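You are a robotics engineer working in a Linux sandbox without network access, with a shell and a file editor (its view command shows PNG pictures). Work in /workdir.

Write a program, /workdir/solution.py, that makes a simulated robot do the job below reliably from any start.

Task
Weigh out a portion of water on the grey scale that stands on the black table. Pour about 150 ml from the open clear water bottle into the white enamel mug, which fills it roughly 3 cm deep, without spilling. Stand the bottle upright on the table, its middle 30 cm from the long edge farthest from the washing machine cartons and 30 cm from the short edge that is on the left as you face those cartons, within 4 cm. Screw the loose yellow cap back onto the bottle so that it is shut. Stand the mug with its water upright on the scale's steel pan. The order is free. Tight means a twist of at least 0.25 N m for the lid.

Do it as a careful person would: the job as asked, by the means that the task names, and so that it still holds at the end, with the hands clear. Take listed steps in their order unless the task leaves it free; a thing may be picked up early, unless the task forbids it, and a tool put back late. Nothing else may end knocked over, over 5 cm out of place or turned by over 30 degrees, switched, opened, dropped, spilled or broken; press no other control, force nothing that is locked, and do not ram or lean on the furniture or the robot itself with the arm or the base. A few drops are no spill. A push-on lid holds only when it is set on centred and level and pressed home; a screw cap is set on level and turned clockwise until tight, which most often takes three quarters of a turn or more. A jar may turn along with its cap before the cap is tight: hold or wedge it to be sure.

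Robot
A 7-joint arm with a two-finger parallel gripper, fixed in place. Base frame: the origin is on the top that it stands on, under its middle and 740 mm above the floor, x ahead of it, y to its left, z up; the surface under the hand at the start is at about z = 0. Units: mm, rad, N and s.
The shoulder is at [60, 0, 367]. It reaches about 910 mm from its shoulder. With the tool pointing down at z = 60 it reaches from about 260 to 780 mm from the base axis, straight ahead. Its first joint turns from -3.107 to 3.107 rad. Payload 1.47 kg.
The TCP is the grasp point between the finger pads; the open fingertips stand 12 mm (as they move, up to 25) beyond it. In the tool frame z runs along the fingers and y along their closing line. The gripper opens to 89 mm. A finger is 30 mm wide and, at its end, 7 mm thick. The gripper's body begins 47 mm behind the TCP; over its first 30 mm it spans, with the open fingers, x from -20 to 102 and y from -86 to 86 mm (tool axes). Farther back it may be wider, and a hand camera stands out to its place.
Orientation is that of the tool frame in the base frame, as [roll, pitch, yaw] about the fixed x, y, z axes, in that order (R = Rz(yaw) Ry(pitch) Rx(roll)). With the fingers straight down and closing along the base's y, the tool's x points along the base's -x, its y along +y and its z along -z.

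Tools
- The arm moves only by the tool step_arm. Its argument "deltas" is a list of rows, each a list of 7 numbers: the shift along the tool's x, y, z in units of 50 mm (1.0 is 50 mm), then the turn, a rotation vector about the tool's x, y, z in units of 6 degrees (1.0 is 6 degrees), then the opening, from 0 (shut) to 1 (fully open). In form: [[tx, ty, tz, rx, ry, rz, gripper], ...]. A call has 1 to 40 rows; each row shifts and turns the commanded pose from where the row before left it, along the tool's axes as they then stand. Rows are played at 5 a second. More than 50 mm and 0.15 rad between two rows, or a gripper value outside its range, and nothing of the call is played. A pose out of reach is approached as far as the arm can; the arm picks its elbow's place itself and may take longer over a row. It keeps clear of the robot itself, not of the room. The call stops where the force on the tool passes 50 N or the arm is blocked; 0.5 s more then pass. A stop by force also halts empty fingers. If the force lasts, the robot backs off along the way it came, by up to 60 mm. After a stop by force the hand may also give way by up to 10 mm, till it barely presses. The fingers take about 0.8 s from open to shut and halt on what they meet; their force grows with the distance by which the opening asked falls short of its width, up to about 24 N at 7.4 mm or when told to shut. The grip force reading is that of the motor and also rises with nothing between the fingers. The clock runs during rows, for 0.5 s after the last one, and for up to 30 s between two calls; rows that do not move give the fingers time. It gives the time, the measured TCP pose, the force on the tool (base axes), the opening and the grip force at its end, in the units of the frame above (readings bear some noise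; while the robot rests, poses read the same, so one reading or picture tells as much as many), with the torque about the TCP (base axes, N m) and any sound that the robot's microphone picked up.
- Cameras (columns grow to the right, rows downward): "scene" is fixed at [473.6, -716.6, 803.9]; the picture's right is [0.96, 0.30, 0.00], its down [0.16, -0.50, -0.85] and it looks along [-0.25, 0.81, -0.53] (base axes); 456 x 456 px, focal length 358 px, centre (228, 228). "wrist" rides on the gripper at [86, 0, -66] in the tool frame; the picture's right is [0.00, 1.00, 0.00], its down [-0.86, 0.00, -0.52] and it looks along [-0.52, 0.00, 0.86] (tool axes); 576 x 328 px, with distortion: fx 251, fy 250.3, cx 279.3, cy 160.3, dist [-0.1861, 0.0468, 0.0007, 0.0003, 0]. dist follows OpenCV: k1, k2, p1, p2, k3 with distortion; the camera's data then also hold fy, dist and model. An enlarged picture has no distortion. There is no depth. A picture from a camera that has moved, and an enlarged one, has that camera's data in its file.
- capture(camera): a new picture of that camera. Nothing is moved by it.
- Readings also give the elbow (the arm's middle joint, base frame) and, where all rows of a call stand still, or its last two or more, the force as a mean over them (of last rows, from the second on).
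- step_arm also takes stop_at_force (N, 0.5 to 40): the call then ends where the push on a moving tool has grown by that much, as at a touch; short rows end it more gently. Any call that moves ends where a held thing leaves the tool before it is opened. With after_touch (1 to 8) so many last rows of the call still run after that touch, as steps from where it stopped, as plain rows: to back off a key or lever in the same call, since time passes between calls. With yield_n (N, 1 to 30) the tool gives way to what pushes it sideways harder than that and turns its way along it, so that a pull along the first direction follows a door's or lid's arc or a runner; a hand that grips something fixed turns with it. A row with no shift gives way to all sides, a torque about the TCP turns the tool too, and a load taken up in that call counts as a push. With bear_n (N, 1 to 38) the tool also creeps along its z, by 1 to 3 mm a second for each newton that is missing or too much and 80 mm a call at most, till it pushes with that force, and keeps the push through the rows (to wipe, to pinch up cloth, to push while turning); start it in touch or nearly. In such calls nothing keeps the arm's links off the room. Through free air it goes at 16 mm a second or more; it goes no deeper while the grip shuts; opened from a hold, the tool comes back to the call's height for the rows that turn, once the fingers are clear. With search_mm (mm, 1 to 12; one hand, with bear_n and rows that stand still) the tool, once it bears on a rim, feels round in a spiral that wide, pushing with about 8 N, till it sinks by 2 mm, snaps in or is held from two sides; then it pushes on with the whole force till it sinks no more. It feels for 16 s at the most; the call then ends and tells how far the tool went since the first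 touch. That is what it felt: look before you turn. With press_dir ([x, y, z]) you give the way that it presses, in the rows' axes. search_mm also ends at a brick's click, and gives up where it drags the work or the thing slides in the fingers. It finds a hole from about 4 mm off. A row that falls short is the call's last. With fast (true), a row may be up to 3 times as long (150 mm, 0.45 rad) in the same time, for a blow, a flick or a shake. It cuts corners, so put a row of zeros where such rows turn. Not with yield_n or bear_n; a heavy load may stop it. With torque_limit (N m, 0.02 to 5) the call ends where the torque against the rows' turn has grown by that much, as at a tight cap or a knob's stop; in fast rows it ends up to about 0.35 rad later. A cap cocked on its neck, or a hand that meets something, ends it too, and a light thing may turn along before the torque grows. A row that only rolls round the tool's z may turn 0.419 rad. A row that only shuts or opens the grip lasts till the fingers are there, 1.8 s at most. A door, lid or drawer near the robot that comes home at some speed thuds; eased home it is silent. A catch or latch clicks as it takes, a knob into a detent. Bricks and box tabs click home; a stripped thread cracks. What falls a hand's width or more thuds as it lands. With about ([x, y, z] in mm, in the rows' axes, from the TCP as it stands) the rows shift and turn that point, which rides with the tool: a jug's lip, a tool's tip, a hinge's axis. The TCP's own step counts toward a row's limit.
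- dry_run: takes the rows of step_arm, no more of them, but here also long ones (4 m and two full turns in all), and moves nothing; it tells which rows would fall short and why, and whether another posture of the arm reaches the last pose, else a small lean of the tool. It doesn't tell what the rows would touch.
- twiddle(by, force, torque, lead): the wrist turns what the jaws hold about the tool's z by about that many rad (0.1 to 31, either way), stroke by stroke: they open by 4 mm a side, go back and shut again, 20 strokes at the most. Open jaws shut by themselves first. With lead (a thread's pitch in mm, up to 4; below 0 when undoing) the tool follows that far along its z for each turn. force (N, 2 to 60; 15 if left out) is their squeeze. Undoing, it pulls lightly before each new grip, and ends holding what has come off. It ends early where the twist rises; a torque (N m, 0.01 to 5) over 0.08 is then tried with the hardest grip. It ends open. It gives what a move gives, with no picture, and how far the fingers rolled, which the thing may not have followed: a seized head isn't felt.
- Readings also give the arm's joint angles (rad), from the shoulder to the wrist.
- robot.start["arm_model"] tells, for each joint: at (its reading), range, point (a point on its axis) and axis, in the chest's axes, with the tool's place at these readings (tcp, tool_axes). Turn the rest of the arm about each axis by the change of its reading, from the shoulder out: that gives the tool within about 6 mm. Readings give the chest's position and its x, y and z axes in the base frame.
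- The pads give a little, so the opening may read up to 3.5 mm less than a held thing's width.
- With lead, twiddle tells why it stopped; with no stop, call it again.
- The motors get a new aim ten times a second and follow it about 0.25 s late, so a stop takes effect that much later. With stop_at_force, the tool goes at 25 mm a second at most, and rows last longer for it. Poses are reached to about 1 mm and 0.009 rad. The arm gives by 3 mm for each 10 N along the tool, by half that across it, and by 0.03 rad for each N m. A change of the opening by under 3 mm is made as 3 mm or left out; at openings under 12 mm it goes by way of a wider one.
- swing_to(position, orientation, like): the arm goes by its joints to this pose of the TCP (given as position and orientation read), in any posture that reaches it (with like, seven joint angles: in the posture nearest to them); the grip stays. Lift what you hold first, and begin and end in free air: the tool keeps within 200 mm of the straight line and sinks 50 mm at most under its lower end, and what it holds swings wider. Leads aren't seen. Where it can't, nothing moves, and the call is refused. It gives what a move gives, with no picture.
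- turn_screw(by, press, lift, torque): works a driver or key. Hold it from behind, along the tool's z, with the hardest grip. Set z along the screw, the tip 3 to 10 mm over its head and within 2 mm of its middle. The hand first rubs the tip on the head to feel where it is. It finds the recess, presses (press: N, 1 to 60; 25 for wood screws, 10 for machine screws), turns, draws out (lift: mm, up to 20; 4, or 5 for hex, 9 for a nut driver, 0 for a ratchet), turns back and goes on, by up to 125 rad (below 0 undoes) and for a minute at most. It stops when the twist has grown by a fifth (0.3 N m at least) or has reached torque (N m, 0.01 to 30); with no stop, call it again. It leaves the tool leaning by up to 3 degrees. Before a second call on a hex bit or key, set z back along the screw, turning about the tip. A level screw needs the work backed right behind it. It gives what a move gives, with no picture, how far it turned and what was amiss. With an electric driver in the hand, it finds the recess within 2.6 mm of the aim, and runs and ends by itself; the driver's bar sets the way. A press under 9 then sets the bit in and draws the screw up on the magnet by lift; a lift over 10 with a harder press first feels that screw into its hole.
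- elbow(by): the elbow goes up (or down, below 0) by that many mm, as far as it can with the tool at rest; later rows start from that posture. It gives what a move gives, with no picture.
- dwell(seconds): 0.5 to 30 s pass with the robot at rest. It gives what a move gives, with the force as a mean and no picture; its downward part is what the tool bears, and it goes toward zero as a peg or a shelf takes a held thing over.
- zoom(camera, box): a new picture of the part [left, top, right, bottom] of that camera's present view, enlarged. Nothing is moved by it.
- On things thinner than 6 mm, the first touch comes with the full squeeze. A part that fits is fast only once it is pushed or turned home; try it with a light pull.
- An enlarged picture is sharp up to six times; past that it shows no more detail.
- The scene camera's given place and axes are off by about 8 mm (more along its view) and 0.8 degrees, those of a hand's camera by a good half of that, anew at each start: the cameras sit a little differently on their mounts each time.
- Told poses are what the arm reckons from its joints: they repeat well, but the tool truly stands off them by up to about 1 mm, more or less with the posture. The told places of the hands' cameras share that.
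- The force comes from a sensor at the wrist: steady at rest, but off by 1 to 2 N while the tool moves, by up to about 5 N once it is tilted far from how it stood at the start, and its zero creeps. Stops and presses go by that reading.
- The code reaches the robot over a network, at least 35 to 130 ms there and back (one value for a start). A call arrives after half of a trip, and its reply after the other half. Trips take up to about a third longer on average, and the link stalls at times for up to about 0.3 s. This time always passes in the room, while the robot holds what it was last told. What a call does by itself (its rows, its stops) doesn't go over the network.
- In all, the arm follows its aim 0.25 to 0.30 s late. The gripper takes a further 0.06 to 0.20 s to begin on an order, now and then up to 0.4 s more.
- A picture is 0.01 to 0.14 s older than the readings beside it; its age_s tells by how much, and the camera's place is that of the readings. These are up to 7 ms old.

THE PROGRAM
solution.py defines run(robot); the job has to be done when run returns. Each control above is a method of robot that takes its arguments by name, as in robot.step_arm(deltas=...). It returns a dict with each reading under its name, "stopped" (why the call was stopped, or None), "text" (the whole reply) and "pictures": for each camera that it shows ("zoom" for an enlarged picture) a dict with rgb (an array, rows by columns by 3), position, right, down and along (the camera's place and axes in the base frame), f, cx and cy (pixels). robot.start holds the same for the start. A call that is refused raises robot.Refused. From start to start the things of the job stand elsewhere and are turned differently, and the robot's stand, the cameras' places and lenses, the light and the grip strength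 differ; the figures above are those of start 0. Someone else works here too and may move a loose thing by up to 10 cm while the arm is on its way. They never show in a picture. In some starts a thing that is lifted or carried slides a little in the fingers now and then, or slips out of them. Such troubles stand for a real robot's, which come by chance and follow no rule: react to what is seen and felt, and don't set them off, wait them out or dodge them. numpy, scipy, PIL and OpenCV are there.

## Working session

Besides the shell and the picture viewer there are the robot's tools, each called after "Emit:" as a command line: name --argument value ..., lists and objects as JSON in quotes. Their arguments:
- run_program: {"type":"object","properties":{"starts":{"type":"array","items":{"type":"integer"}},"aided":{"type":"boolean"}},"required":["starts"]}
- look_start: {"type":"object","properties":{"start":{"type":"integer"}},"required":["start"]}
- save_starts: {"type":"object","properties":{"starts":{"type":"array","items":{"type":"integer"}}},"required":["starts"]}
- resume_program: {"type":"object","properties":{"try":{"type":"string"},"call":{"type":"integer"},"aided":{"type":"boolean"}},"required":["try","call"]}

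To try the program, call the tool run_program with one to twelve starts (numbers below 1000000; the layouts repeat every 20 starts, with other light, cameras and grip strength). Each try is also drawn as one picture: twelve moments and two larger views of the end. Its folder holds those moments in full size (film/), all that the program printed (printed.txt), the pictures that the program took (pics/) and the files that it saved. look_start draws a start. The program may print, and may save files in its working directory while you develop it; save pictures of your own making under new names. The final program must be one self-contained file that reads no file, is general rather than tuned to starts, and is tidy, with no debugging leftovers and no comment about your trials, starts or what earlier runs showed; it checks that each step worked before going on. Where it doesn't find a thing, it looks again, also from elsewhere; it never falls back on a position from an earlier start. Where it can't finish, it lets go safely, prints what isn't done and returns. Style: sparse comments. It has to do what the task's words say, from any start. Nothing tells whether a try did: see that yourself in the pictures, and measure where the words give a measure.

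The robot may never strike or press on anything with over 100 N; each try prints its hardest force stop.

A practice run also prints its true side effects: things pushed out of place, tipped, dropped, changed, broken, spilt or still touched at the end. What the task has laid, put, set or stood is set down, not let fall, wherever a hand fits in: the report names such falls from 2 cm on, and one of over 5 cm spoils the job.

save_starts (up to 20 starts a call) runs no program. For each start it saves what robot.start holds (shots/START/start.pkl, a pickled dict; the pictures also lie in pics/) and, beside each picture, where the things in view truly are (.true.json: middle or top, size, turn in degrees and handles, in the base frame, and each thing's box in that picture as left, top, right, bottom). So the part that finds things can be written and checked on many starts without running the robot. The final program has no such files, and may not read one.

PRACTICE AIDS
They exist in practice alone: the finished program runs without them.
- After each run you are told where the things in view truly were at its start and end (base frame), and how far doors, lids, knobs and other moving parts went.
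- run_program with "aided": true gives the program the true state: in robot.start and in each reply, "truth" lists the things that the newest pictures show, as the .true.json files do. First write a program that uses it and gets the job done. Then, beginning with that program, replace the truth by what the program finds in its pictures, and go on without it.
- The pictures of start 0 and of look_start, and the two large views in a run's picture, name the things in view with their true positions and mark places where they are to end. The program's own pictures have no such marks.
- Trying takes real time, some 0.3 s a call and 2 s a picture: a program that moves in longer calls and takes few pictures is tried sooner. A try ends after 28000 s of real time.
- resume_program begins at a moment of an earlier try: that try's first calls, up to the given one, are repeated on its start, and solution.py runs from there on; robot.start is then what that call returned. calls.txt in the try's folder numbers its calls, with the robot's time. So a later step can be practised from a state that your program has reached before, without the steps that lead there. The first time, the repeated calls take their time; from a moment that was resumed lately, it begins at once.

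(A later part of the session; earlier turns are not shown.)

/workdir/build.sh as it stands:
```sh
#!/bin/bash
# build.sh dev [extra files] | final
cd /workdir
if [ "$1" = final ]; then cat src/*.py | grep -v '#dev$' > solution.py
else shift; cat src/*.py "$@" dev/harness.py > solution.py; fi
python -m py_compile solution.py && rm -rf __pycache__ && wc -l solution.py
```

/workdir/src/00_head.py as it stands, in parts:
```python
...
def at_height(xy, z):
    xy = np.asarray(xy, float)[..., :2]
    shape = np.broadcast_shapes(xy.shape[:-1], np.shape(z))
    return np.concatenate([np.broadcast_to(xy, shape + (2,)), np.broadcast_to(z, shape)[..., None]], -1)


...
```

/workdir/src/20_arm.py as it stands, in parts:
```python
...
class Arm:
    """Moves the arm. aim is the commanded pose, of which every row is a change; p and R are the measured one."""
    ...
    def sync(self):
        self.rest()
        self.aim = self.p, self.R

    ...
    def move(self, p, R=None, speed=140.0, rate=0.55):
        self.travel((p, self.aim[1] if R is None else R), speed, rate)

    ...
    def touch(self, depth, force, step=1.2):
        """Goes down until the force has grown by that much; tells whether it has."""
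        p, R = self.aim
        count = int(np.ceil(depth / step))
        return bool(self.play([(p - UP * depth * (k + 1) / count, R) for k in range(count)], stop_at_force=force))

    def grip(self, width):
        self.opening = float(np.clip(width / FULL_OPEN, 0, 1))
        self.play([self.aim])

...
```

```bash
cd /workdir && for d in runs/04[3457]_*; do echo "$(basename $d) $(grep -h '^gripped cap' $d/log.txt | head -1 | sed 's/[][]//g' | awk '{print $6}') top $(grep -h '^cap top' $d/log.txt | head -1 | sed 's/[][]//g' | awk '{print $5}') mountz $(grep -h '^  mount' $d/log.txt | tail -1 | sed 's/[][]//g' | awk '{print $4}')"; done | column -c 200; cat src/35_eyes.py
```

```text
class Eyes:
    """Takes pictures with the wrist camera, and learns from them how the camera really sits on the hand."""

    def __init__(self, arm):
        self.arm = arm
        self.mount = np.zeros(7)
        self.sightings = []
        self.stays = []

    def view(self):
        return View(self.arm.robot.capture(camera="wrist")["pictures"]["wrist"], self.mount, self.arm.width)

    def enlarged(self, view, points):
        uv = view.project(points)
        if not np.isfinite(uv).all():
            return view
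        size = np.array(view.rgb.shape[1::-1])
        half = size / 2 * np.clip(np.max(np.ptp(uv, axis=0) / size), 1 / 6, 1)
        middle = np.clip((uv.min(0) + uv.max(0)) / 2, half, size - half)
        box = np.round(np.r_[middle - half, middle + half]).astype(int).tolist()
        return View(self.arm.robot.zoom(camera="wrist", box=box)["pictures"]["zoom"], self.mount, self.arm.width)

    def locate(self, kind, guess, ground, reach, view):
        """The place of that thing within reach of the guess and an enlarged view of it, or two Nones."""
        area = Map(guess, reach + kind.radius + 12, 1.2)
        for xy, _ in kind.candidates([view], area, norm(area.xy - guess) < reach, ground)[:2]:
            around = xy + (1.3 * kind.radius + 8) * heading(circle(8))
            near = self.enlarged(view, np.vstack([at_height(around, ground + z) for z in (kind.low, kind.high)]))
            centre = kind.fit(near, at_height(xy, ground + kind.z))
            log('locate', kind.name, guess.round(1), round(float(_), 2), centre, getattr(kind, 'last', None))  #dev
            if centre is not None:
                return centre[:2] if ground else self.sighted(kind, near, centre), near
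        return None, None

    def sighted(self, kind, view, centre):
        """Adds a sighting to the thing's present stay, or begins a new stay if the thing has moved."""
        stay = max((k for k, (other, _) in enumerate(self.stays) if other is kind), default=None)
        if stay is None or norm(self.stays[stay][1] - centre[:2]) > (22 if len(self.sightings) < 12 else 5):
            stay = len(self.stays)
            self.stays.append((kind, centre[:2]))
        ray = (centre - view.position) @ view.axes
        self.sightings.append((view.told, view.told_axes, ray / ray[2] * [1 + self.mount[6], 1 + self.mount[6], 1], kind.z, stay))
        self.calibrate()
        return self.stays[stay][1]

    def forget(self, kind):
        self.stays = [(None if other is kind else other, xy) for other, xy in self.stays]

    def calibrate(self):
        told, axes, rays, z, stay = (np.array(column) for column in zip(*self.sightings))
        error = 0.3 + (told[:, 2] - z) / 700

        def misses(x):
            eye = told + axes @ x[:3]
            way = turn(axes @ rot(x[3:6]), rays / [1 + x[6], 1 + x[6], 1])
            hit = eye + way * ((z - eye[:, 2]) / way[:, 2])[:, None]
            miss = (hit[:, :2] - x[7:].reshape(-1, 2)[stay]) / error[:, None]
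            return np.r_[(miss / (1 + miss ** 2 / 4) ** 0.25).ravel(), x[:7] / [4, 4, 6, 0.008, 0.008, 0.008, 0.002]]
        x = least_squares(misses, np.r_[self.mount, np.ravel([xy for _, xy in self.stays])], x_scale="jac").x
        self.mount[:] = x[:7]
        self.stays = [(kind, xy) for (kind, _), xy in zip(self.stays, x[7:].reshape(-1, 2))]
        log('  mount', x[:3], np.degrees(x[3:6]), round(x[6], 4), 'miss', misses(x)[-9:-7] * error[-1], x[7:].reshape(-1, 2)[stay[-1]])  #dev

    def bottle_slide(self):
        """How far the upright bottle has slid down in the fingers, as its ring shows; None if that isn't seen."""
        view = self.view()
        yaw, yellow = yaw_of(self.arm.R), np.minimum(yellowness(view.rgb), 0.7)
        ahead, up = grid(np.arange(-16, 16.1, 0.5), np.arange(-55, 8.1, 0.5))
        centres = self.arm.p + at_height(ahead[:, None] * heading(yaw), RING_Z - GRIP_Z + up)

        def shade(radius, angles, z):
            values = view.sample(yellow, centres[:, None] + at_height(radius * heading(yaw + np.pi + np.array(angles)), z))
            return np.nan_to_num(values).mean(1)
        front, sides = np.linspace(-1.1, 1.1, 11), [-1.3, -1.2, 1.2, 1.3]
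        score = (shade(CAP_R, front, 0) + shade(CAP_R, front, -1.5) + shade(CAP_R - 1, sides, -0.5)
                 - shade(CAP_R, front, -3.5) - shade(CAP_R + 1.5, sides, -0.5))
        best = score.argmax()
        log('in hand', ahead[best], up[best], round(float(score[best]), 2), self.arm.width)  #dev
        return -up[best] if score[best] > 0.9 else None

    def display(self, scale):
        """The number that the scale shows, or None."""
        def face(x, z):
            x, z = np.broadcast_arrays(x, z)
            return at_height(to_base(scale, np.stack([x, np.full(x.shape, DISPLAY_Y)], -1)), DISPLAY_Z + z)
        view = self.view()
        x, z = np.meshgrid(np.arange(-100, 100, 1.0), np.arange(55, -55, -1.0))
        lit = np.nan_to_num(view.sample(greenness(view.rgb), face(x, z))) > 0.6
        if lit.sum() < 50:
            return None
        x, z = np.median(x[lit]), np.median(z[lit])
        view = self.enlarged(view, face(x + np.array([-65, 65, 65, -65]), z + np.array([-28, -28, 28, 28])))
        text = view.sample(view.rgb, face(*np.meshgrid(x + np.arange(-62, 62, 0.4), z + np.arange(26, -26, -0.4))))
        keep('text', text)  #dev
        return read_number(np.nan_to_num(text))


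def glyphs(rgb):
    """The signs of a line of lit text, from left to right, each on a grid of 8 by 12."""
    dark, bright = np.percentile(rgb[30:-30, 50:-50, 1], [45, 96])
    lit = np.clip((blur(rgb[..., 1], 0.8) - dark) / (bright - dark + 1), 0, 1)
    _, labels, boxes, _ = cv2.connectedComponentsWithStats(np.uint8(lit > 0.6), connectivity=4)
    found = []
    for left, top, width, height, _ in sorted(boxes[1:].tolist()):
        if not 40 < height < 72 or left == 0 or left + width == lit.shape[1]:
            continue
        for part in np.array_split(lit[top:top + height, left:left + width], max(1, round(width / height / 0.74)), 1):
            found.append(cv2.resize(part, (8, 12), interpolation=cv2.INTER_AREA))
    return found


def read_number(rgb):
    """The number before the unit, or None."""
    shades = np.array([[" .+#".index(c) / 3 for c in row] for row in DIGITS])
    templates = np.array([shades[:, 9 * k:9 * k + 8] for k in range(10)])
    misses = [np.mean((templates - sign) ** 2, (1, 2)) for sign in glyphs(rgb)[:-1]]
    if not misses or any(miss.min() > 0.05 for miss in misses):
        return None
    return int("".join(str(miss.argmin()) for miss in misses))bash: column: command not found
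```

```bash
cd /workdir && for d in runs/04[3457]_*; do echo -n "$(basename $d | sed 's/_start/:/') f$(grep -h '^gripped cap' $d/log.txt | head -1 | sed 's/[][]//g' | awk '{print $6}') t$(grep -h '^cap top' $d/log.txt | head -1 | sed 's/[][]//g' | awk '{print $5}') m$(grep -h '^  mount' $d/log.txt | tail -1 | sed 's/[][]//g' | awk '{print $4}'); "; done; echo; cat src/40_plan.py
```

```text
043:42 f0.03 t242.6 m-3.42; 043:45 f0.04 t242.5 m3.15; 043:46 f0.01 t243.2 m5.39; 043:47 f0.01 t242.6 m-5.69; 043:48 f0.02 t242.8 m-1.43; 043:49 f0.01 t242.6 m-1.09; 043:63 f0. t242.3 m-2.4; 043:64 f0.01 t242.5 m5.3; 044:46 f1.06 t242.6 m4.94; 044:50 f-0.69 t242.2 m-7.2; 044:51 f0.02 t242.5 m-5.51; 044:52 f-0.12 t242.2 m3.37; 044:53 f0.12 t242.3 m-1.99; 044:54 f-0.34 t242.1 m-3.13; 044:55 f-0.34 t242.5 m-7.96; 044:56 f0.6 t243.2 m-5.64; 044:57 f t m4.56; 044:58 f-0.63 t242. m-6.77; 044:59 f0.65 t242.5 m9.6; 044:60 f3.26 t241.9 m2.65; 045:57 f0.3 t242.2 m4.29; 045:61 f-0.13 t242. m0.53; 045:62 f-0.12 t242.4 m3.4; 045:65 f-0.64 t242.2 m-9.41; 045:66 f-0.04 t242.5 m6.36; 045:67 f-0.13 t242.3 m-10.69; 045:68 f0.13 t242.5 m7.98; 045:69 f0.94 t242.6 m5.02; 045:70 f-0.32 t242.1 m3.78; 045:71 f0.26 t242.8 m2.19; 045:72 f-0.07 t241.1 m2.03; 045:73 f t m4.47; 047:65 f-0.12 t242.4 m-8.51; 047:72 f0.21 t241.2 m3.86; 047:74 f0.39 t242.5 m-0.76; 047:75 f0.53 t242.6 m-0.39; 047:76 f0.04 t242.4 m4.77; 047:77 f0.23 t242.7 m2.02; 047:78 f0.05 t242.1 m-6.56; 047:79 f-0.27 t242.4 m3.24; 047:80 f2.36 t246.5 m-6.49; 047:90 f0.31 t242.2 m-7.88; 


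# ---------------------------------------------------------------- the room and the plans

SAFE_Z = 265.0
PINCH_Z = 82.0
LYING_Z, LYING_HOLD = 48.0, 50.0
RIGHTING = np.radians(np.arange(-15, 76, 10))
GRIP_Z = 115.0
GRIP_LEAN = np.radians(80)
GRIP_WIDTH = 64.0
STAND_OFF = 35.0
CARRY_Z = 252.0
MAX_TILT = np.radians(100)
DETOURS = [(0, 0), (95, 0), (0, -110), (0, 110), (95, 110), (95, -110)]
PROFILE = np.array([(28, 34), (56, 34), (84, 34), (112, 34), (138, 32), (163, 25), (184, 18), (204, 17)], float)
BOTTLE_AXIS = hand(0, GRIP_LEAN)[2]
HELD_MUG = np.array([(x, 41 + y, z, 28) for x in (-17, 17) for y in (-17, 17) for z in (22, 64)] +
                    [(0, 101, 40, 22), (35, 90, 40, 22), (-35, 90, 40, 22), (55, 66, 40, 22), (-55, 66, 40, 22)], float)
CAP_LEANS = np.radians([0, 20, -20, 35, -35])
ROLL = np.radians(np.arange(-30, 61, 10))
TURN_Z = 229.0
STROKE = np.radians(150)


class Room:
    """What is known of the room: poses of the table and the scale, places of the loose things."""

    def __init__(self, table, scale):
        self.table, self.scale = table, scale
        self.place = {}
        self.clutter = []
        self.handle = 0.0

    @property
    def mark(self):
        return to_base(self.table, TABLE / 2 - GOAL_INSET)

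    @property
    def goal(self):
        """The mark, or a spot close by if something stands too near it."""
        spots = Map(self.mark, 24, 3).xy.reshape(-1, 2)
        spots = spots[norm(spots - self.mark) <= 24]
        room = distance(at_height(spots, 50), self.shapes(RING) + OWN_STAND) - BOTTLE_R
        return spots[np.argmax(np.minimum(room, 20) - 0.2 * norm(spots - self.mark))]

    @property
    def mug_target(self):
        return to_base(self.scale, (0, -20))

    def display(self, x):
        return at_height(to_base(self.scale, np.stack(np.broadcast_arrays(x, DISPLAY_Y), -1)), DISPLAY_Z)

    def on_pan(self, xy, inset=0.0):
        return np.all(np.abs(to_local(self.scale, xy)) < PAN / 2 - inset, -1)

    def ground(self, xy):
        return PAN_Z if self.on_pan(xy) else 0.0

    def fixtures(self):
        def part(pose, y, z0, z1, half, radius=0.0):
            return prism(to_base(pose, (0, y)), z0, z1, half, radius, pose[2])
        return [part(self.scale, 20, 0, PAN_Z, (160, 140)), part(self.scale, -160, 0, 82, (160, 42)),
                part(self.scale, 142, 0, 330, (0, 0), 18), part(self.scale, 142, 312, 428, (88, 26)),
                part(self.table, -1350, -740, 700, (2000, 510))] + self.clutter

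    def shapes(self, *without):
        shapes = self.fixtures()
        for kind, xy in self.place.items():
            z = self.ground(xy)
            if kind in without:
                continue
            if kind is RING:
                shapes += [prism(xy, z, z + top, radius=r) for top, r in ((150, 34), (180, 27), (220, 18))]
            elif kind is MUG:
                shapes += [prism(xy, z, z + MUG_H, radius=MUG_R), prism(xy + 60 * heading(self.handle), z, z + 72, radius=16)]
            else:
                shapes.append(prism(xy, z, z + CAP_H, radius=CAP_R))
        return shapes


def pour_poses(mug, yaw, side, tilts, slide):
    """Poses that tip the held bottle from upright; from 50 degrees on its lip hangs over the mug's rim point."""
    axis = at_height(heading(yaw), 0) * side[:, None]
    toward = np.cross(axis, UP)[:, None]
    late = np.maximum(tilts, np.radians(50))
    c, s = np.cos(late), np.sin(late)
    reach = BOTTLE_H - GRIP_Z
    out = 12 + reach * s + 12 * c
    height = np.maximum(29 + 12 * s - reach * c, 23 - MUG_H + GRIP_Z * c + BOTTLE_R * s)
    early = 1 - np.minimum(tilts / late, 1)
    out = out + (128 - out) * early
    height = height + (CARRY_Z - PAN_Z - MUG_H - height) * early + 14 * np.sin(np.pi * early)
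    axes = rot(axis[:, None] * tilts[:, None]) @ hand(yaw, GRIP_LEAN)[:, None]
    return mug - toward * out[:, None] + UP * height[:, None] + slide * axes @ BOTTLE_AXIS, axes


def tilt_of(R):
    """The tilt of the held bottle, in degrees."""
    return np.degrees(np.arccos(np.clip(R[2] @ BOTTLE_AXIS, -1, 1)))


def yaw_of(R):
    """The yaw of hand() for a tool whose closing line is level."""
    return np.arctan2(R[..., 0, 1], -R[..., 1, 1])


class Options:
    """A batch of ways to go on: the posture that each has reached, its margin, and whatever describes it."""

    def __init__(self, kin, **columns):
        self.kin, self.columns = kin, columns

    def __getattr__(self, name):
        if name not in self.columns:
        return self.columns[name]

    def __len__(self):
        return len(self.q)

    def take(self, index, **more):
        return Options(self.kin, **{**{name: column[index] for name, column in self.columns.items()}, **more})

    def add(self, **columns):
        return Options(self.kin, **{**self.columns, **columns})

    def times(self, **choices):
        """Each option with each of the choices."""
        old, new = grid(np.arange(len(self)), np.arange(len(next(iter(choices.values())))))
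        return self.take(old, **{name: np.asarray(column)[new] for name, column in choices.items()})

    def follow(self, path, space, stay=False):
        q, margin = self.kin.follow(self.q, path, space, self.margin)
        return self.add(q=self.q if stay else q, margin=margin).take(margin > 0)

    def best(self, count):
        return self.take(np.argsort(self.cost - np.minimum(self.margin, 22))[:count])

    def merged(self, other):
        return Options(self.kin, **{name: np.concatenate([column, other.columns[name]])
                                    for name, column in self.columns.items()})


class Planner:
    def __init__(self, arm, room):
        self.arm, self.kin, self.room = arm, arm.kin, room
        self.slide = 0.0

    def here(self):
        return Options(self.kin, q=self.arm.q[None], margin=np.array([40.0]), cost=np.zeros(1))

    def starts(self, p, R, space, tries, cost=0.0, **columns):
        """Postures at these poses, to be reached through free air."""
        q, index = self.kin.postures(p, R, tries)
        margin = np.minimum(self.kin.clearance(q, space) - 8, 150 * (self.kin.slack(q) - 0.1))
        cost = np.broadcast_to(cost, len(p))[index] + 0.8 * norm(q - self.arm.q) + 4 * np.abs(q[:, 2])
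        columns = {name: column[index] if np.ndim(column) else np.full(len(q), column) for name, column in columns.items()}
        return Options(self.kin, q=q, first=q, margin=margin, cost=cost, **columns).take(margin > 0)

    def carries(self, options, p0, R0, p1, spin, space, then=lambda options: options):
        """Carries each option from p0 to p1, with detours if the direct ways are tight."""
        options, found = options.add(p0=p0, R0=R0, p1=p1, spin=spin), None
        for number, (rise, bulge) in enumerate(DETOURS):
            tried = options.add(detour=np.full(len(options), number), cost=options.cost + 2 * np.abs(spin) + 4 * bool(number))
            tried = then(tried.follow(arc(p0, p1, R0, spin, 26, rise, bulge), space))
            found = tried if found is None else found.merged(tried)
            if np.sum(found.margin > 15) > 2:
                break
        return found

    def views(self, kind, xy, leans, gaps):
        """Postures from which the camera sees that place."""
        target = at_height(xy, self.room.ground(xy) + kind.z)
        yaw, lean, gap = grid(circle(12), np.radians(leans), gaps)
        R = hand(yaw, lean)
        p = target - R[..., 2] * ((max(SAFE_Z, target[2] + 50) + gap - target[2]) / np.cos(lean))[:, None]
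        eye = p + turn(R, CAMERA)
        sight = eye[:, None] + (target - eye)[:, None] * np.linspace(0, 0.8, 14)[:, None]
        free = distance(sight, self.room.shapes(kind) + OWN_STAND).min(1) > 0.8 * kind.radius
        slant = norm((eye - target)[:, :2]) / (eye - target)[:, 2]
        return self.starts(p[free], R[free], Space(self.room.shapes()), 4, (14 * slant + gap / 30)[free],
                           yaw=yaw[free], lean=lean[free], gap=gap[free])

    def fronts(self, point, outward):
        """Postures from which the camera faces that point of an upright face."""
        aside, above, far, way = grid(np.radians([0, 22, -22, 44, -44]), np.radians([15, 30, 45]), [200, 290, 380], [1, -1])
        R = hand(outward + aside + np.pi * (way > 0), way * (np.pi / 2 - above) + np.arccos(CAMERA_AXES[2, 2]))
        p = point - far[:, None] * (R @ CAMERA_AXES[:, 2]) - R @ CAMERA
        return self.starts(p, R, Space(self.room.shapes()), 6, 6 * np.abs(aside) + 6 * above + far / 60, spot=p)

    def bottle_grips(self, xy, lift_to):
        space, around = Space(self.room.shapes()), Space(self.room.shapes(RING))
        yaw = circle(24)
        back = xy - STAND_OFF * heading(yaw)
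        o = self.starts(at_height(back, SAFE_Z), hand(yaw, GRIP_LEAN), space, 10, yaw=yaw, back=back, lean=GRIP_LEAN)
        o = o.follow(line(at_height(o.back, SAFE_Z), at_height(o.back, GRIP_Z), hand(o.yaw, GRIP_LEAN), 5), around)
        o = o.follow(line(at_height(o.back, GRIP_Z), at_height(xy, GRIP_Z), hand(o.yaw, GRIP_LEAN), 2), around)
        held = np.tile(at_height(xy, GRIP_Z), (len(o), 1))
        o = o.follow(line(held, at_height(xy, lift_to), hand(o.yaw, GRIP_LEAN), 4), Space(around.shapes, GRIP_WIDTH))
        return o.take(distinct(o, 60))

    def held_bottle(self):
        return np.c_[(PROFILE[:, :1] - GRIP_Z - self.slide) * BOTTLE_AXIS, PROFILE[:, 1]]

    def holding(self):
        return Space(self.room.shapes(RING), GRIP_WIDTH, self.held_bottle())

    def pours(self, o, p0):
        """From holding the bottle upright at p0 with the options' yaw, on to pouring."""
        xy = self.room.place[MUG]
        mug = at_height(xy, PAN_Z + MUG_H)
        tilts = np.linspace(0, MAX_TILT, 14)
        yaw, side = grid(circle(18), [-1.0, 1.0])
        poses = pour_poses(mug, yaw, side, tilts, self.slide)
        handle = prism(xy + 60 * heading(self.room.handle), 0, mug[2] - 10, radius=14)
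        tipping = Space(self.room.shapes(RING, MUG) + [handle], GRIP_WIDTH, self.held_bottle() - [0, 0, 0, 6])
        able = self.starts(poses[0][:, -2], poses[1][:, -2], tipping, 6, number=np.arange(len(yaw)))
        number = np.unique(able.number)
        o = o.times(number=number, pour_yaw=yaw[number], side=side[number])
        return self.carries(o, np.tile(p0, (len(o), 1)), hand(o.yaw, GRIP_LEAN), poses[0][o.number, 0],
                            wrap(o.pour_yaw - o.yaw), self.holding(),
                            lambda o: o.follow(pick(poses, o.number), tipping, stay=True))

    def peeks(self, points, facing):
        """Ways to hold the upright bottle so that the camera sees these points past it, from about that side."""
        p0, R0 = self.arm.aim
        steps = np.arange(-240, 241, 40)
        dx, dy, z, spin = grid(steps, steps, p0[2] + np.arange(0, 201, 40), np.radians(np.arange(-90, 91, 15)))
        p, R = at_height(p0[:2] + np.c_[dx, dy], z), hand(yaw_of(R0) + spin, GRIP_LEAN)
        sight = (points - p[:, None]) @ R - CAMERA
        seen = unit(sight) @ CAMERA_AXES
        good = np.all((np.abs(seen[..., 0]) < 1.1 * seen[..., 2]) & (np.abs(seen[..., 1]) < 0.57 * seen[..., 2]), 1)
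        eye = p + turn(R, CAMERA) - points.mean(0)
        good &= (unit(eye) @ facing > 0.62) & (norm(eye) > 130) & (norm(eye) < 480)
        index = np.flatnonzero(good)
        for ball in self.holding().tool[len(HAND_SPHERES):]:
            aside = norm(np.cross(unit(sight[index]), ball[:3] - CAMERA))
            index = index[np.all(aside > ball[3] + 4, 1)]
        cost = (norm(p - p0) / 25 + 4 * np.abs(spin) + 12 * (1 - unit(eye) @ facing) + norm(eye) / 100)[index]
        index, cost = index[np.argsort(cost)[:600]], np.sort(cost)[:600]
        o = self.here().times(p1=p[index], spin=spin[index], cost=cost)
        o = o.add(p0=np.tile(p0, (len(o), 1)), R0=np.tile(R0, (len(o), 1, 1)), detour=np.zeros(len(o), int))
        return o.follow(arc(o.p0, o.p1, o.R0, o.spin, 14), self.holding())

    def set_downs(self, o, p0, yaw0, spots):
        """From holding the bottle upright at p0, on to standing it at one of the spots and leaving it."""
        around, height = Space(self.room.shapes(RING)), CARRY_Z + self.slide
        number, yaw = grid(np.arange(len(spots)), circle(24))
        able = np.unique(self.starts(at_height(spots[number], GRIP_Z), hand(yaw, GRIP_LEAN), around, 6,
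                                     number=np.arange(len(yaw))).number)
        o = o.add(from_p=p0, from_yaw=yaw0).times(spot=spots[number[able]], down_yaw=yaw[able], rank=number[able])

        def leave(o):
            for a, za, b, zb, count in ((0, height, 0, GRIP_Z, 4), (0, GRIP_Z, 1, GRIP_Z, 2), (1, GRIP_Z, 1, SAFE_Z, 4)):
                back = STAND_OFF * heading(o.down_yaw)
                o = o.follow(line(at_height(o.spot - a * back, za), at_height(o.spot - b * back, zb),
                                  hand(o.down_yaw, GRIP_LEAN), count), around)
            return o
        return self.carries(o.add(cost=o.cost + o.rank / 4), o.from_p, hand(o.from_yaw, GRIP_LEAN), at_height(o.spot, height),
                            wrap(o.down_yaw - o.from_yaw), self.holding(), leave)

    def mug_moves(self):
        xy, target, shapes = self.room.place[MUG], self.room.mug_target, self.room.shapes(MUG)
        low, high = self.room.ground(xy) + PINCH_Z, PAN_Z + PINCH_Z + 38
        aside = np.radians([0, 20, -20, 40, -40, 65, -65])
        yaw = self.room.handle + np.pi / 2 + aside
        wall = xy + pinch_offset(yaw)
        o = self.starts(at_height(wall, SAFE_Z), hand(yaw), Space(self.room.shapes()), 24, 5 * np.abs(aside),
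                        yaw=yaw, lean=0.0, wall=wall)
        o = o.follow(line(at_height(o.wall, SAFE_Z), at_height(o.wall, low), hand(o.yaw), 5), Space(shapes, 44))
        o = o.follow(line(at_height(o.wall, low), at_height(o.wall, high), hand(o.yaw), 4), Space(shapes, 8))
        o = o.take(distinct(o, 50)).times(spin=np.radians(np.arange(-165, 181, 15)))
        end = target + pinch_offset(o.yaw + o.spin)
        o = o.add(cost=o.cost + 3 * np.abs(wrap(self.room.handle + o.spin - azimuth(target))))

        def leave(o):
            rest, R = at_height(o.p1, PAN_Z + PINCH_Z - 10), hand(o.yaw + o.spin)
            return o.follow(join(line(o.p1, rest, R, 2), line(rest, at_height(rest, SAFE_Z + 20), R, 3)), Space(shapes, 44))
        return self.carries(o, at_height(o.wall, high), hand(o.yaw), at_height(end, high), o.spin,
                            Space(shapes, 8, HELD_MUG), leave)

    def mug_liftings(self, xy, yaw):
        """Ways to take the lying mug across its body at xy, turn it upright over the pan and leave it there."""
        shapes, high = self.room.shapes(MUG), PAN_Z + 95
        top, low, lifted = (at_height(xy, z)[None] for z in (SAFE_Z, LYING_Z, high))
        R = hand(yaw, RIGHTING[:1])
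        o = self.starts(top, R, Space(self.room.shapes()), 80, yaw=yaw)
        o = o.follow(pick(join(line(top, low, R, 6), line(low, lifted, R, 4)), [0] * len(o)), Space(shapes, 30))
        o = o.take(distinct(o, 20)).times(spin=np.radians(np.arange(-165, 181, 15)))

        def leave(o):
            axes, rest = hand((yaw + o.spin)[:, None], RIGHTING), at_height(o.p1, PAN_Z + LYING_HOLD)
            R, back = axes[:, -1], rest - 60 * axes[:, -1, :, 2]
            return o.follow(join((np.repeat(o.p1[:, None], len(RIGHTING), 1), axes), line(o.p1, rest, R, 2),
                                 line(rest, back, R, 2), line(back, at_height(back, SAFE_Z), R, 3)), Space(shapes))
        end = at_height(self.room.mug_target, np.full(len(o), high))
        return self.carries(o, np.repeat(lifted, len(o), 0), np.repeat(R, len(o), 0), end, o.spin,
                            Space(shapes, FULL_OPEN, [(0, 0, 0, 72)]), leave)

    def turns(self, spots, shapes):
        """Postures over a bottle at these spots, from which the hand can come down and turn its cap."""
        number, yaw = grid(np.arange(len(spots)), circle(12))
        o = self.starts(at_height(spots[number], SAFE_Z + 10), hand(yaw), Space(shapes, 50), 6,
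                        yaw=yaw, lean=0.0, spot=spots[number], number=number)
        top, low = at_height(o.spot, SAFE_Z + 10), at_height(o.spot, TURN_Z - 6)
        o = o.follow(join(line(top, low, hand(o.yaw), 2), spin_on_the_spot(low, hand(o.yaw), -STROKE, 12)), Space(shapes, 50))
        return o.take(np.abs(o.first[:, 4]) < 1.0)

    def free_spots(self, kind, gap, near):
        """Spots on the table within easy reach, that far from everything else; the nearest first."""
        spots = Map(self.room.table, 700, 50).xy.reshape(-1, 2)
        reach = norm(spots - SHOULDER)
        spots = spots[on_table(self.room.table, spots, 90) & (reach > 310) & (reach < 620) & (spots[:, 0] > 0) &
                      (distance(at_height(spots, 5), self.room.shapes(kind) + OWN_STAND) > gap)]
        return spots[np.argsort(norm(spots - near))[:60]]

    def capping_spots(self):
        """Where to stand the bottle for capping: its goal if the hand can turn the cap there, and free spots near it."""
        spots = np.vstack([self.room.goal, self.free_spots(RING, 85, self.room.goal)[::2]])
        o = self.turns(spots, self.room.shapes(RING))
        able = np.unique(o.number[o.margin > 12])
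        return spots[able[able == 0]], spots[able[able > 0]]

    def cap_moves(self, xy, leans=CAP_LEANS):
        """Ways to take or leave the cap at xy, if need be with leaning fingers."""
        yaw, lean = grid(circle(24), leans)
        low = cap_grip(xy, self.room.ground(xy), yaw, lean)
        o = self.starts(at_height(low, SAFE_Z), hand(yaw, lean), Space(self.room.shapes()), 6, 22 * np.abs(lean) + 6 * (lean != 0),
                        yaw=yaw, lean=lean, low=low)
        return o.follow(line(at_height(o.low, SAFE_Z), o.low, hand(o.yaw, o.lean), 7), Space(self.room.shapes(CAP), 60))

    def cap_rolls(self, xy):
        yaw = circle(24)
        points, axes = roll_poses(xy, self.room.ground(xy), yaw)
        top = at_height(points[:, 0], SAFE_Z)
        path = join(line(top, points[:, 0], axes[:, 0], 7), (points, axes))
        o = self.starts(top, axes[:, 0], Space(self.room.shapes()), 30, yaw=yaw, lean=ROLL[0], number=np.arange(len(yaw)))
        return o.follow(pick(path, o.number), Space(self.room.shapes(CAP), 44))

    def cap_settings(self, lean, offset):
        """Postures over the bottle for the held cap, whose middle is at offset in tool axes."""
        yaw = circle(24)
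        low = at_height(self.room.place[RING], BOTTLE_H - 9) - turn(hand(yaw, lean), offset)
        space = Space(self.room.shapes(RING), 50)
        o = self.starts(low + 60 * UP, hand(yaw, lean), space, 8, yaw=yaw, lean=lean, low=low)
        o = o.follow(line(o.low + 60 * UP, o.low, hand(o.yaw, lean), 2), space)
        if lean == 0:
            o = o.follow(spin_on_the_spot(o.low, hand(o.yaw), -STROKE, 12), space)
        return o.add(cost=o.cost + 4 * np.abs(o.first[:, 4]))

    def deliveries(self, lift):
        """Ways to take the shut bottle by its cap and stand it at its goal."""
        xy, shapes = self.room.place[RING], self.room.shapes(RING)
        found = None
        for lean in np.radians([0, -25, 25, -45, 45]):
            yaw = circle(18)
            low = at_height(xy, BOTTLE_H - 4) - 14 * hand(yaw, lean)[..., 2]
            load = np.c_[(at_height((0, 0), PROFILE[:, 0] - BOTTLE_H + 4) @ hand(0, lean)) + [0, 0, 14], PROFILE[:, 1]]
            o = self.starts(low + 55 * UP, hand(yaw, lean), Space(shapes, 60), 5, 4 * abs(lean),
                            yaw=yaw, lean=lean, low=low)
            o = o.follow(line(o.low + 55 * UP, o.low, hand(o.yaw, lean), 2), Space(shapes, 60))
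            o = o.follow(line(o.low, o.low + lift * UP, hand(o.yaw, lean), 3), Space(shapes, 32))
            o = o.take(distinct(o, 24)).times(spin=np.radians(np.arange(-120, 121, 20)))
            end = at_height(self.room.goal, BOTTLE_H - 4 + lift) - 14 * hand(o.yaw + o.spin, lean)[..., 2]

            def leave(o):
                rest, R = o.p1 - lift * UP, hand(o.yaw + o.spin, o.lean)
                return o.follow(join(line(o.p1, rest, R, 3), line(rest, rest + 50 * UP, R, 2)), Space(shapes, 60))
            o = self.carries(o, o.low + lift * UP, hand(o.yaw, lean), end, o.spin, Space(shapes, 32, load), leave)
            found = o if found is None else found.merged(o)
        return found


def pinch_offset(yaw):
    """From the mug's middle to where the fingers pinch its wall."""
    return (MUG_R - 2) * heading(yaw + np.pi / 2)


def cap_grip(xy, ground, yaw, lean):
    """The TCP's place at which the lowest part of the pads holds the cap just above the ground."""
    tip = np.stack([-8 * np.sign(lean), 0 * lean, np.full(np.shape(lean), 24.5)], -1)
    return at_height(xy, ground + 1.8 + 7 * np.abs(np.sin(lean))) - turn(hand(yaw, lean), tip)


def roll_poses(xy, ground, yaw):
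    """Poses in which the fingertips lift the cap a little and give it a quarter turn."""
    axes = hand(yaw[..., None], np.r_[ROLL[0], ROLL])
    return at_height(xy, ground + np.r_[CAP_H / 2, np.full(len(ROLL), 20)]) - axes @ [3.3, 0, 25.3], axes


def distinct(options, count):
    """The best of the options, leaving out those whose posture is nearly that of a better one."""
    chosen = []
    for i in np.argsort(options.cost - np.minimum(options.margin, 22)):
        if len(chosen) < count and all(np.abs(options.q[i] - options.q[j]).max() > 0.22 for j in chosen):
            chosen.append(i)
    return np.array(chosen, int)
```

```bash
cd /workdir && cat > dev/probe_z.py <<'EOF'

def run(robot):
    arm = Arm(robot)
    R = arm.R
    out = []
    arm.grip(0)
    for xy in (arm.p[:2].copy(), np.array([600., -100]), np.array([330., -150])):
        arm.move(at_height(arm.p, 260), R)
        arm.move(at_height(xy, 260), R)
        arm.move(at_height(xy, 36), R)
        arm.sync()
        t = arm.touch(24, 2)
        out.append((xy.round().tolist(), float(arm.p[2])))
    print(out)
EOF
./build.sh dev dev/probe_z.py
```

```text
2143 solution.py
```

Emit:
run_program --starts '[80,60,72,40]' --aided true

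```text
start 80: the program ran to its end; ended at 41 s after 18 calls; force stops 0; side effects: none; picture: runs/050_start80/film.png
truly, at the start (base frame, mm): water bottle middle [573.0, 250.0, 107.0], turned -31.0 degrees; enamel mug middle [370.0, 77.0, 40.0], turned 83.0 degrees; shop scale pan top [250.0, 407.0, 105.0], turned 0.0 degrees; lid middle [490.0, 120.0, 7.0], turned 180.0 degrees; shop scale tare button middle [310.0, 243.0, 64.0], slid to -0.0 (shut 0.0, open 2.0)
truly, at the end (base frame, mm): water bottle middle [573.0, 250.0, 107.0], turned -31.0 degrees; enamel mug middle [370.0, 77.0, 40.0], turned 83.0 degrees; shop scale pan top [250.0, 407.0, 105.0], turned 0.0 degrees; lid middle [490.0, 120.0, 7.0], turned 180.0 degrees
truly, parts that move: shop scale tare button slides from 0 (shut) to 2 (open) mm: -0 at the start, -0 to -0 on the way, -0 at the end
[([448.0, 52.0], 23.4), ([600.0, -100.0], 21.8), ([330.0, -150.0], 10.8)]

start 60: the program ran to its end; ended at 8 s after 5 calls; force stops 1, the hardest at 50 N; side effects: scale is still touched; picture: runs/050_start60/film.png
truly, at the start (base frame, mm): water bottle middle [573.0, 250.0, 107.0], turned -31.0 degrees; enamel mug middle [370.0, 77.0, 40.0], turned 83.0 degrees; shop scale pan top [250.0, 407.0, 105.0], turned 0.0 degrees; shop scale tare button middle [310.0, 243.0, 64.0], slid to -0.0 (shut 0.0, open 2.0); shop scale middle [250.0, 387.0, 210.0], turned 0.0 degrees; lid middle [490.0, 120.0, 7.0], turned 180.0 degrees
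truly, at the end (base frame, mm): water bottle middle [573.0, 250.0, 107.0], turned -31.0 degrees; enamel mug middle [370.0, 77.0, 40.0], turned 83.0 degrees; shop scale tare button middle [310.0, 243.0, 64.0], slid to -0.0 (shut 0.0, open 2.0); shop scale middle [250.0, 387.0, 210.0], turned 0.0 degrees; lid middle [490.0, 120.0, 7.0], turned 180.0 degrees
truly, parts that move: shop scale tare button slides from 0 (shut) to 2 (open) mm: -0 at the start, -0 to -0 on the way, -0 at the end
~~~~~~~~~~~^^^^^^^^^^^^^^^^^^^^^^^^^^^^^^^^^^^^^^^^^^^^^^^^^^^
  File "solution.py", line 383, in travel
    raise Stopped(stopped)
<run_path>.Stopped: stopped in row 9: the force on the tool passed its limit at 50 N (the readings are from after the stop); the commanded pose is now the measured one

start 72: the program ran to its end; ended at 41 s after 18 calls; force stops 0; side effects: none; picture: runs/050_start72/film.png
truly, at the start (base frame, mm): water bottle middle [731.0, 155.0, 107.0], turned -85.0 degrees; enamel mug middle [408.0, 275.0, 40.0], turned -11.0 degrees; packing table top [250.0, 295.0, 0.0], turned -180.0 degrees; shop scale pan top [250.0, 599.0, 98.0], turned 0.0 degrees; lid middle [490.0, 120.0, 7.0], turned -180.0 degrees
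truly, at the end (base frame, mm): water bottle middle [731.0, 155.0, 107.0], turned -85.0 degrees; enamel mug middle [408.0, 275.0, 40.0], turned -11.0 degrees; packing table top [250.0, 295.0, 0.0], turned -180.0 degrees; shop scale pan top [250.0, 599.0, 98.0], turned 0.0 degrees; lid middle [490.0, 120.0, 7.0], turned -180.0 degrees
truly, parts that move: shop scale tare button slides from 0 (shut) to 2 (open) mm: -0 at the start, -0 to -0 on the way, -0 at the end
[([388.0, 52.0], 24.8), ([600.0, -100.0], 25.5), ([330.0, -150.0], 12.4)]

start 40: the program ran to its end; ended at 8 s after 5 calls; force stops 1, the hardest at 53 N; side effects: scale is still touched; picture: runs/050_start40/film.png
truly, at the start (base frame, mm): water bottle middle [573.0, 250.0, 107.0], turned -31.0 degrees; enamel mug middle [370.0, 77.0, 40.0], turned 83.0 degrees; shop scale pan top [250.0, 407.0, 105.0], turned 0.0 degrees; shop scale middle [250.0, 387.0, 210.0], turned 0.0 degrees; shop scale tare button middle [310.0, 243.0, 64.0], slid to -0.0 (shut 0.0, open 2.0)
truly, at the end (base frame, mm): water bottle middle [573.0, 250.0, 107.0], turned -31.0 degrees; enamel mug middle [370.0, 77.0, 40.0], turned 83.0 degrees; shop scale pan top [250.0, 407.0, 105.0], turned 0.0 degrees; shop scale middle [250.0, 387.0, 210.0], turned 0.0 degrees; shop scale tare button middle [310.0, 243.0, 64.0], slid to -0.0 (shut 0.0, open 2.0); lid middle [490.0, 120.0, 7.0], turned 180.0 degrees
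truly, parts that move: shop scale tare button slides from 0 (shut) to 2 (open) mm: -0 at the start, -0 to -0 on the way, -0 at the end
~~~~~~~~~~~^^^^^^^^^^^^^^^^^^^^^^^^^^^^^^^^^^^^^^^^^^^^^^^^^^^
  File "solution.py", line 383, in travel
    raise Stopped(stopped)
<run_path>.Stopped: stopped in row 9: the force on the tool passed its limit at 53 N (the readings are from after the stop); the commanded pose is now the measured one
```

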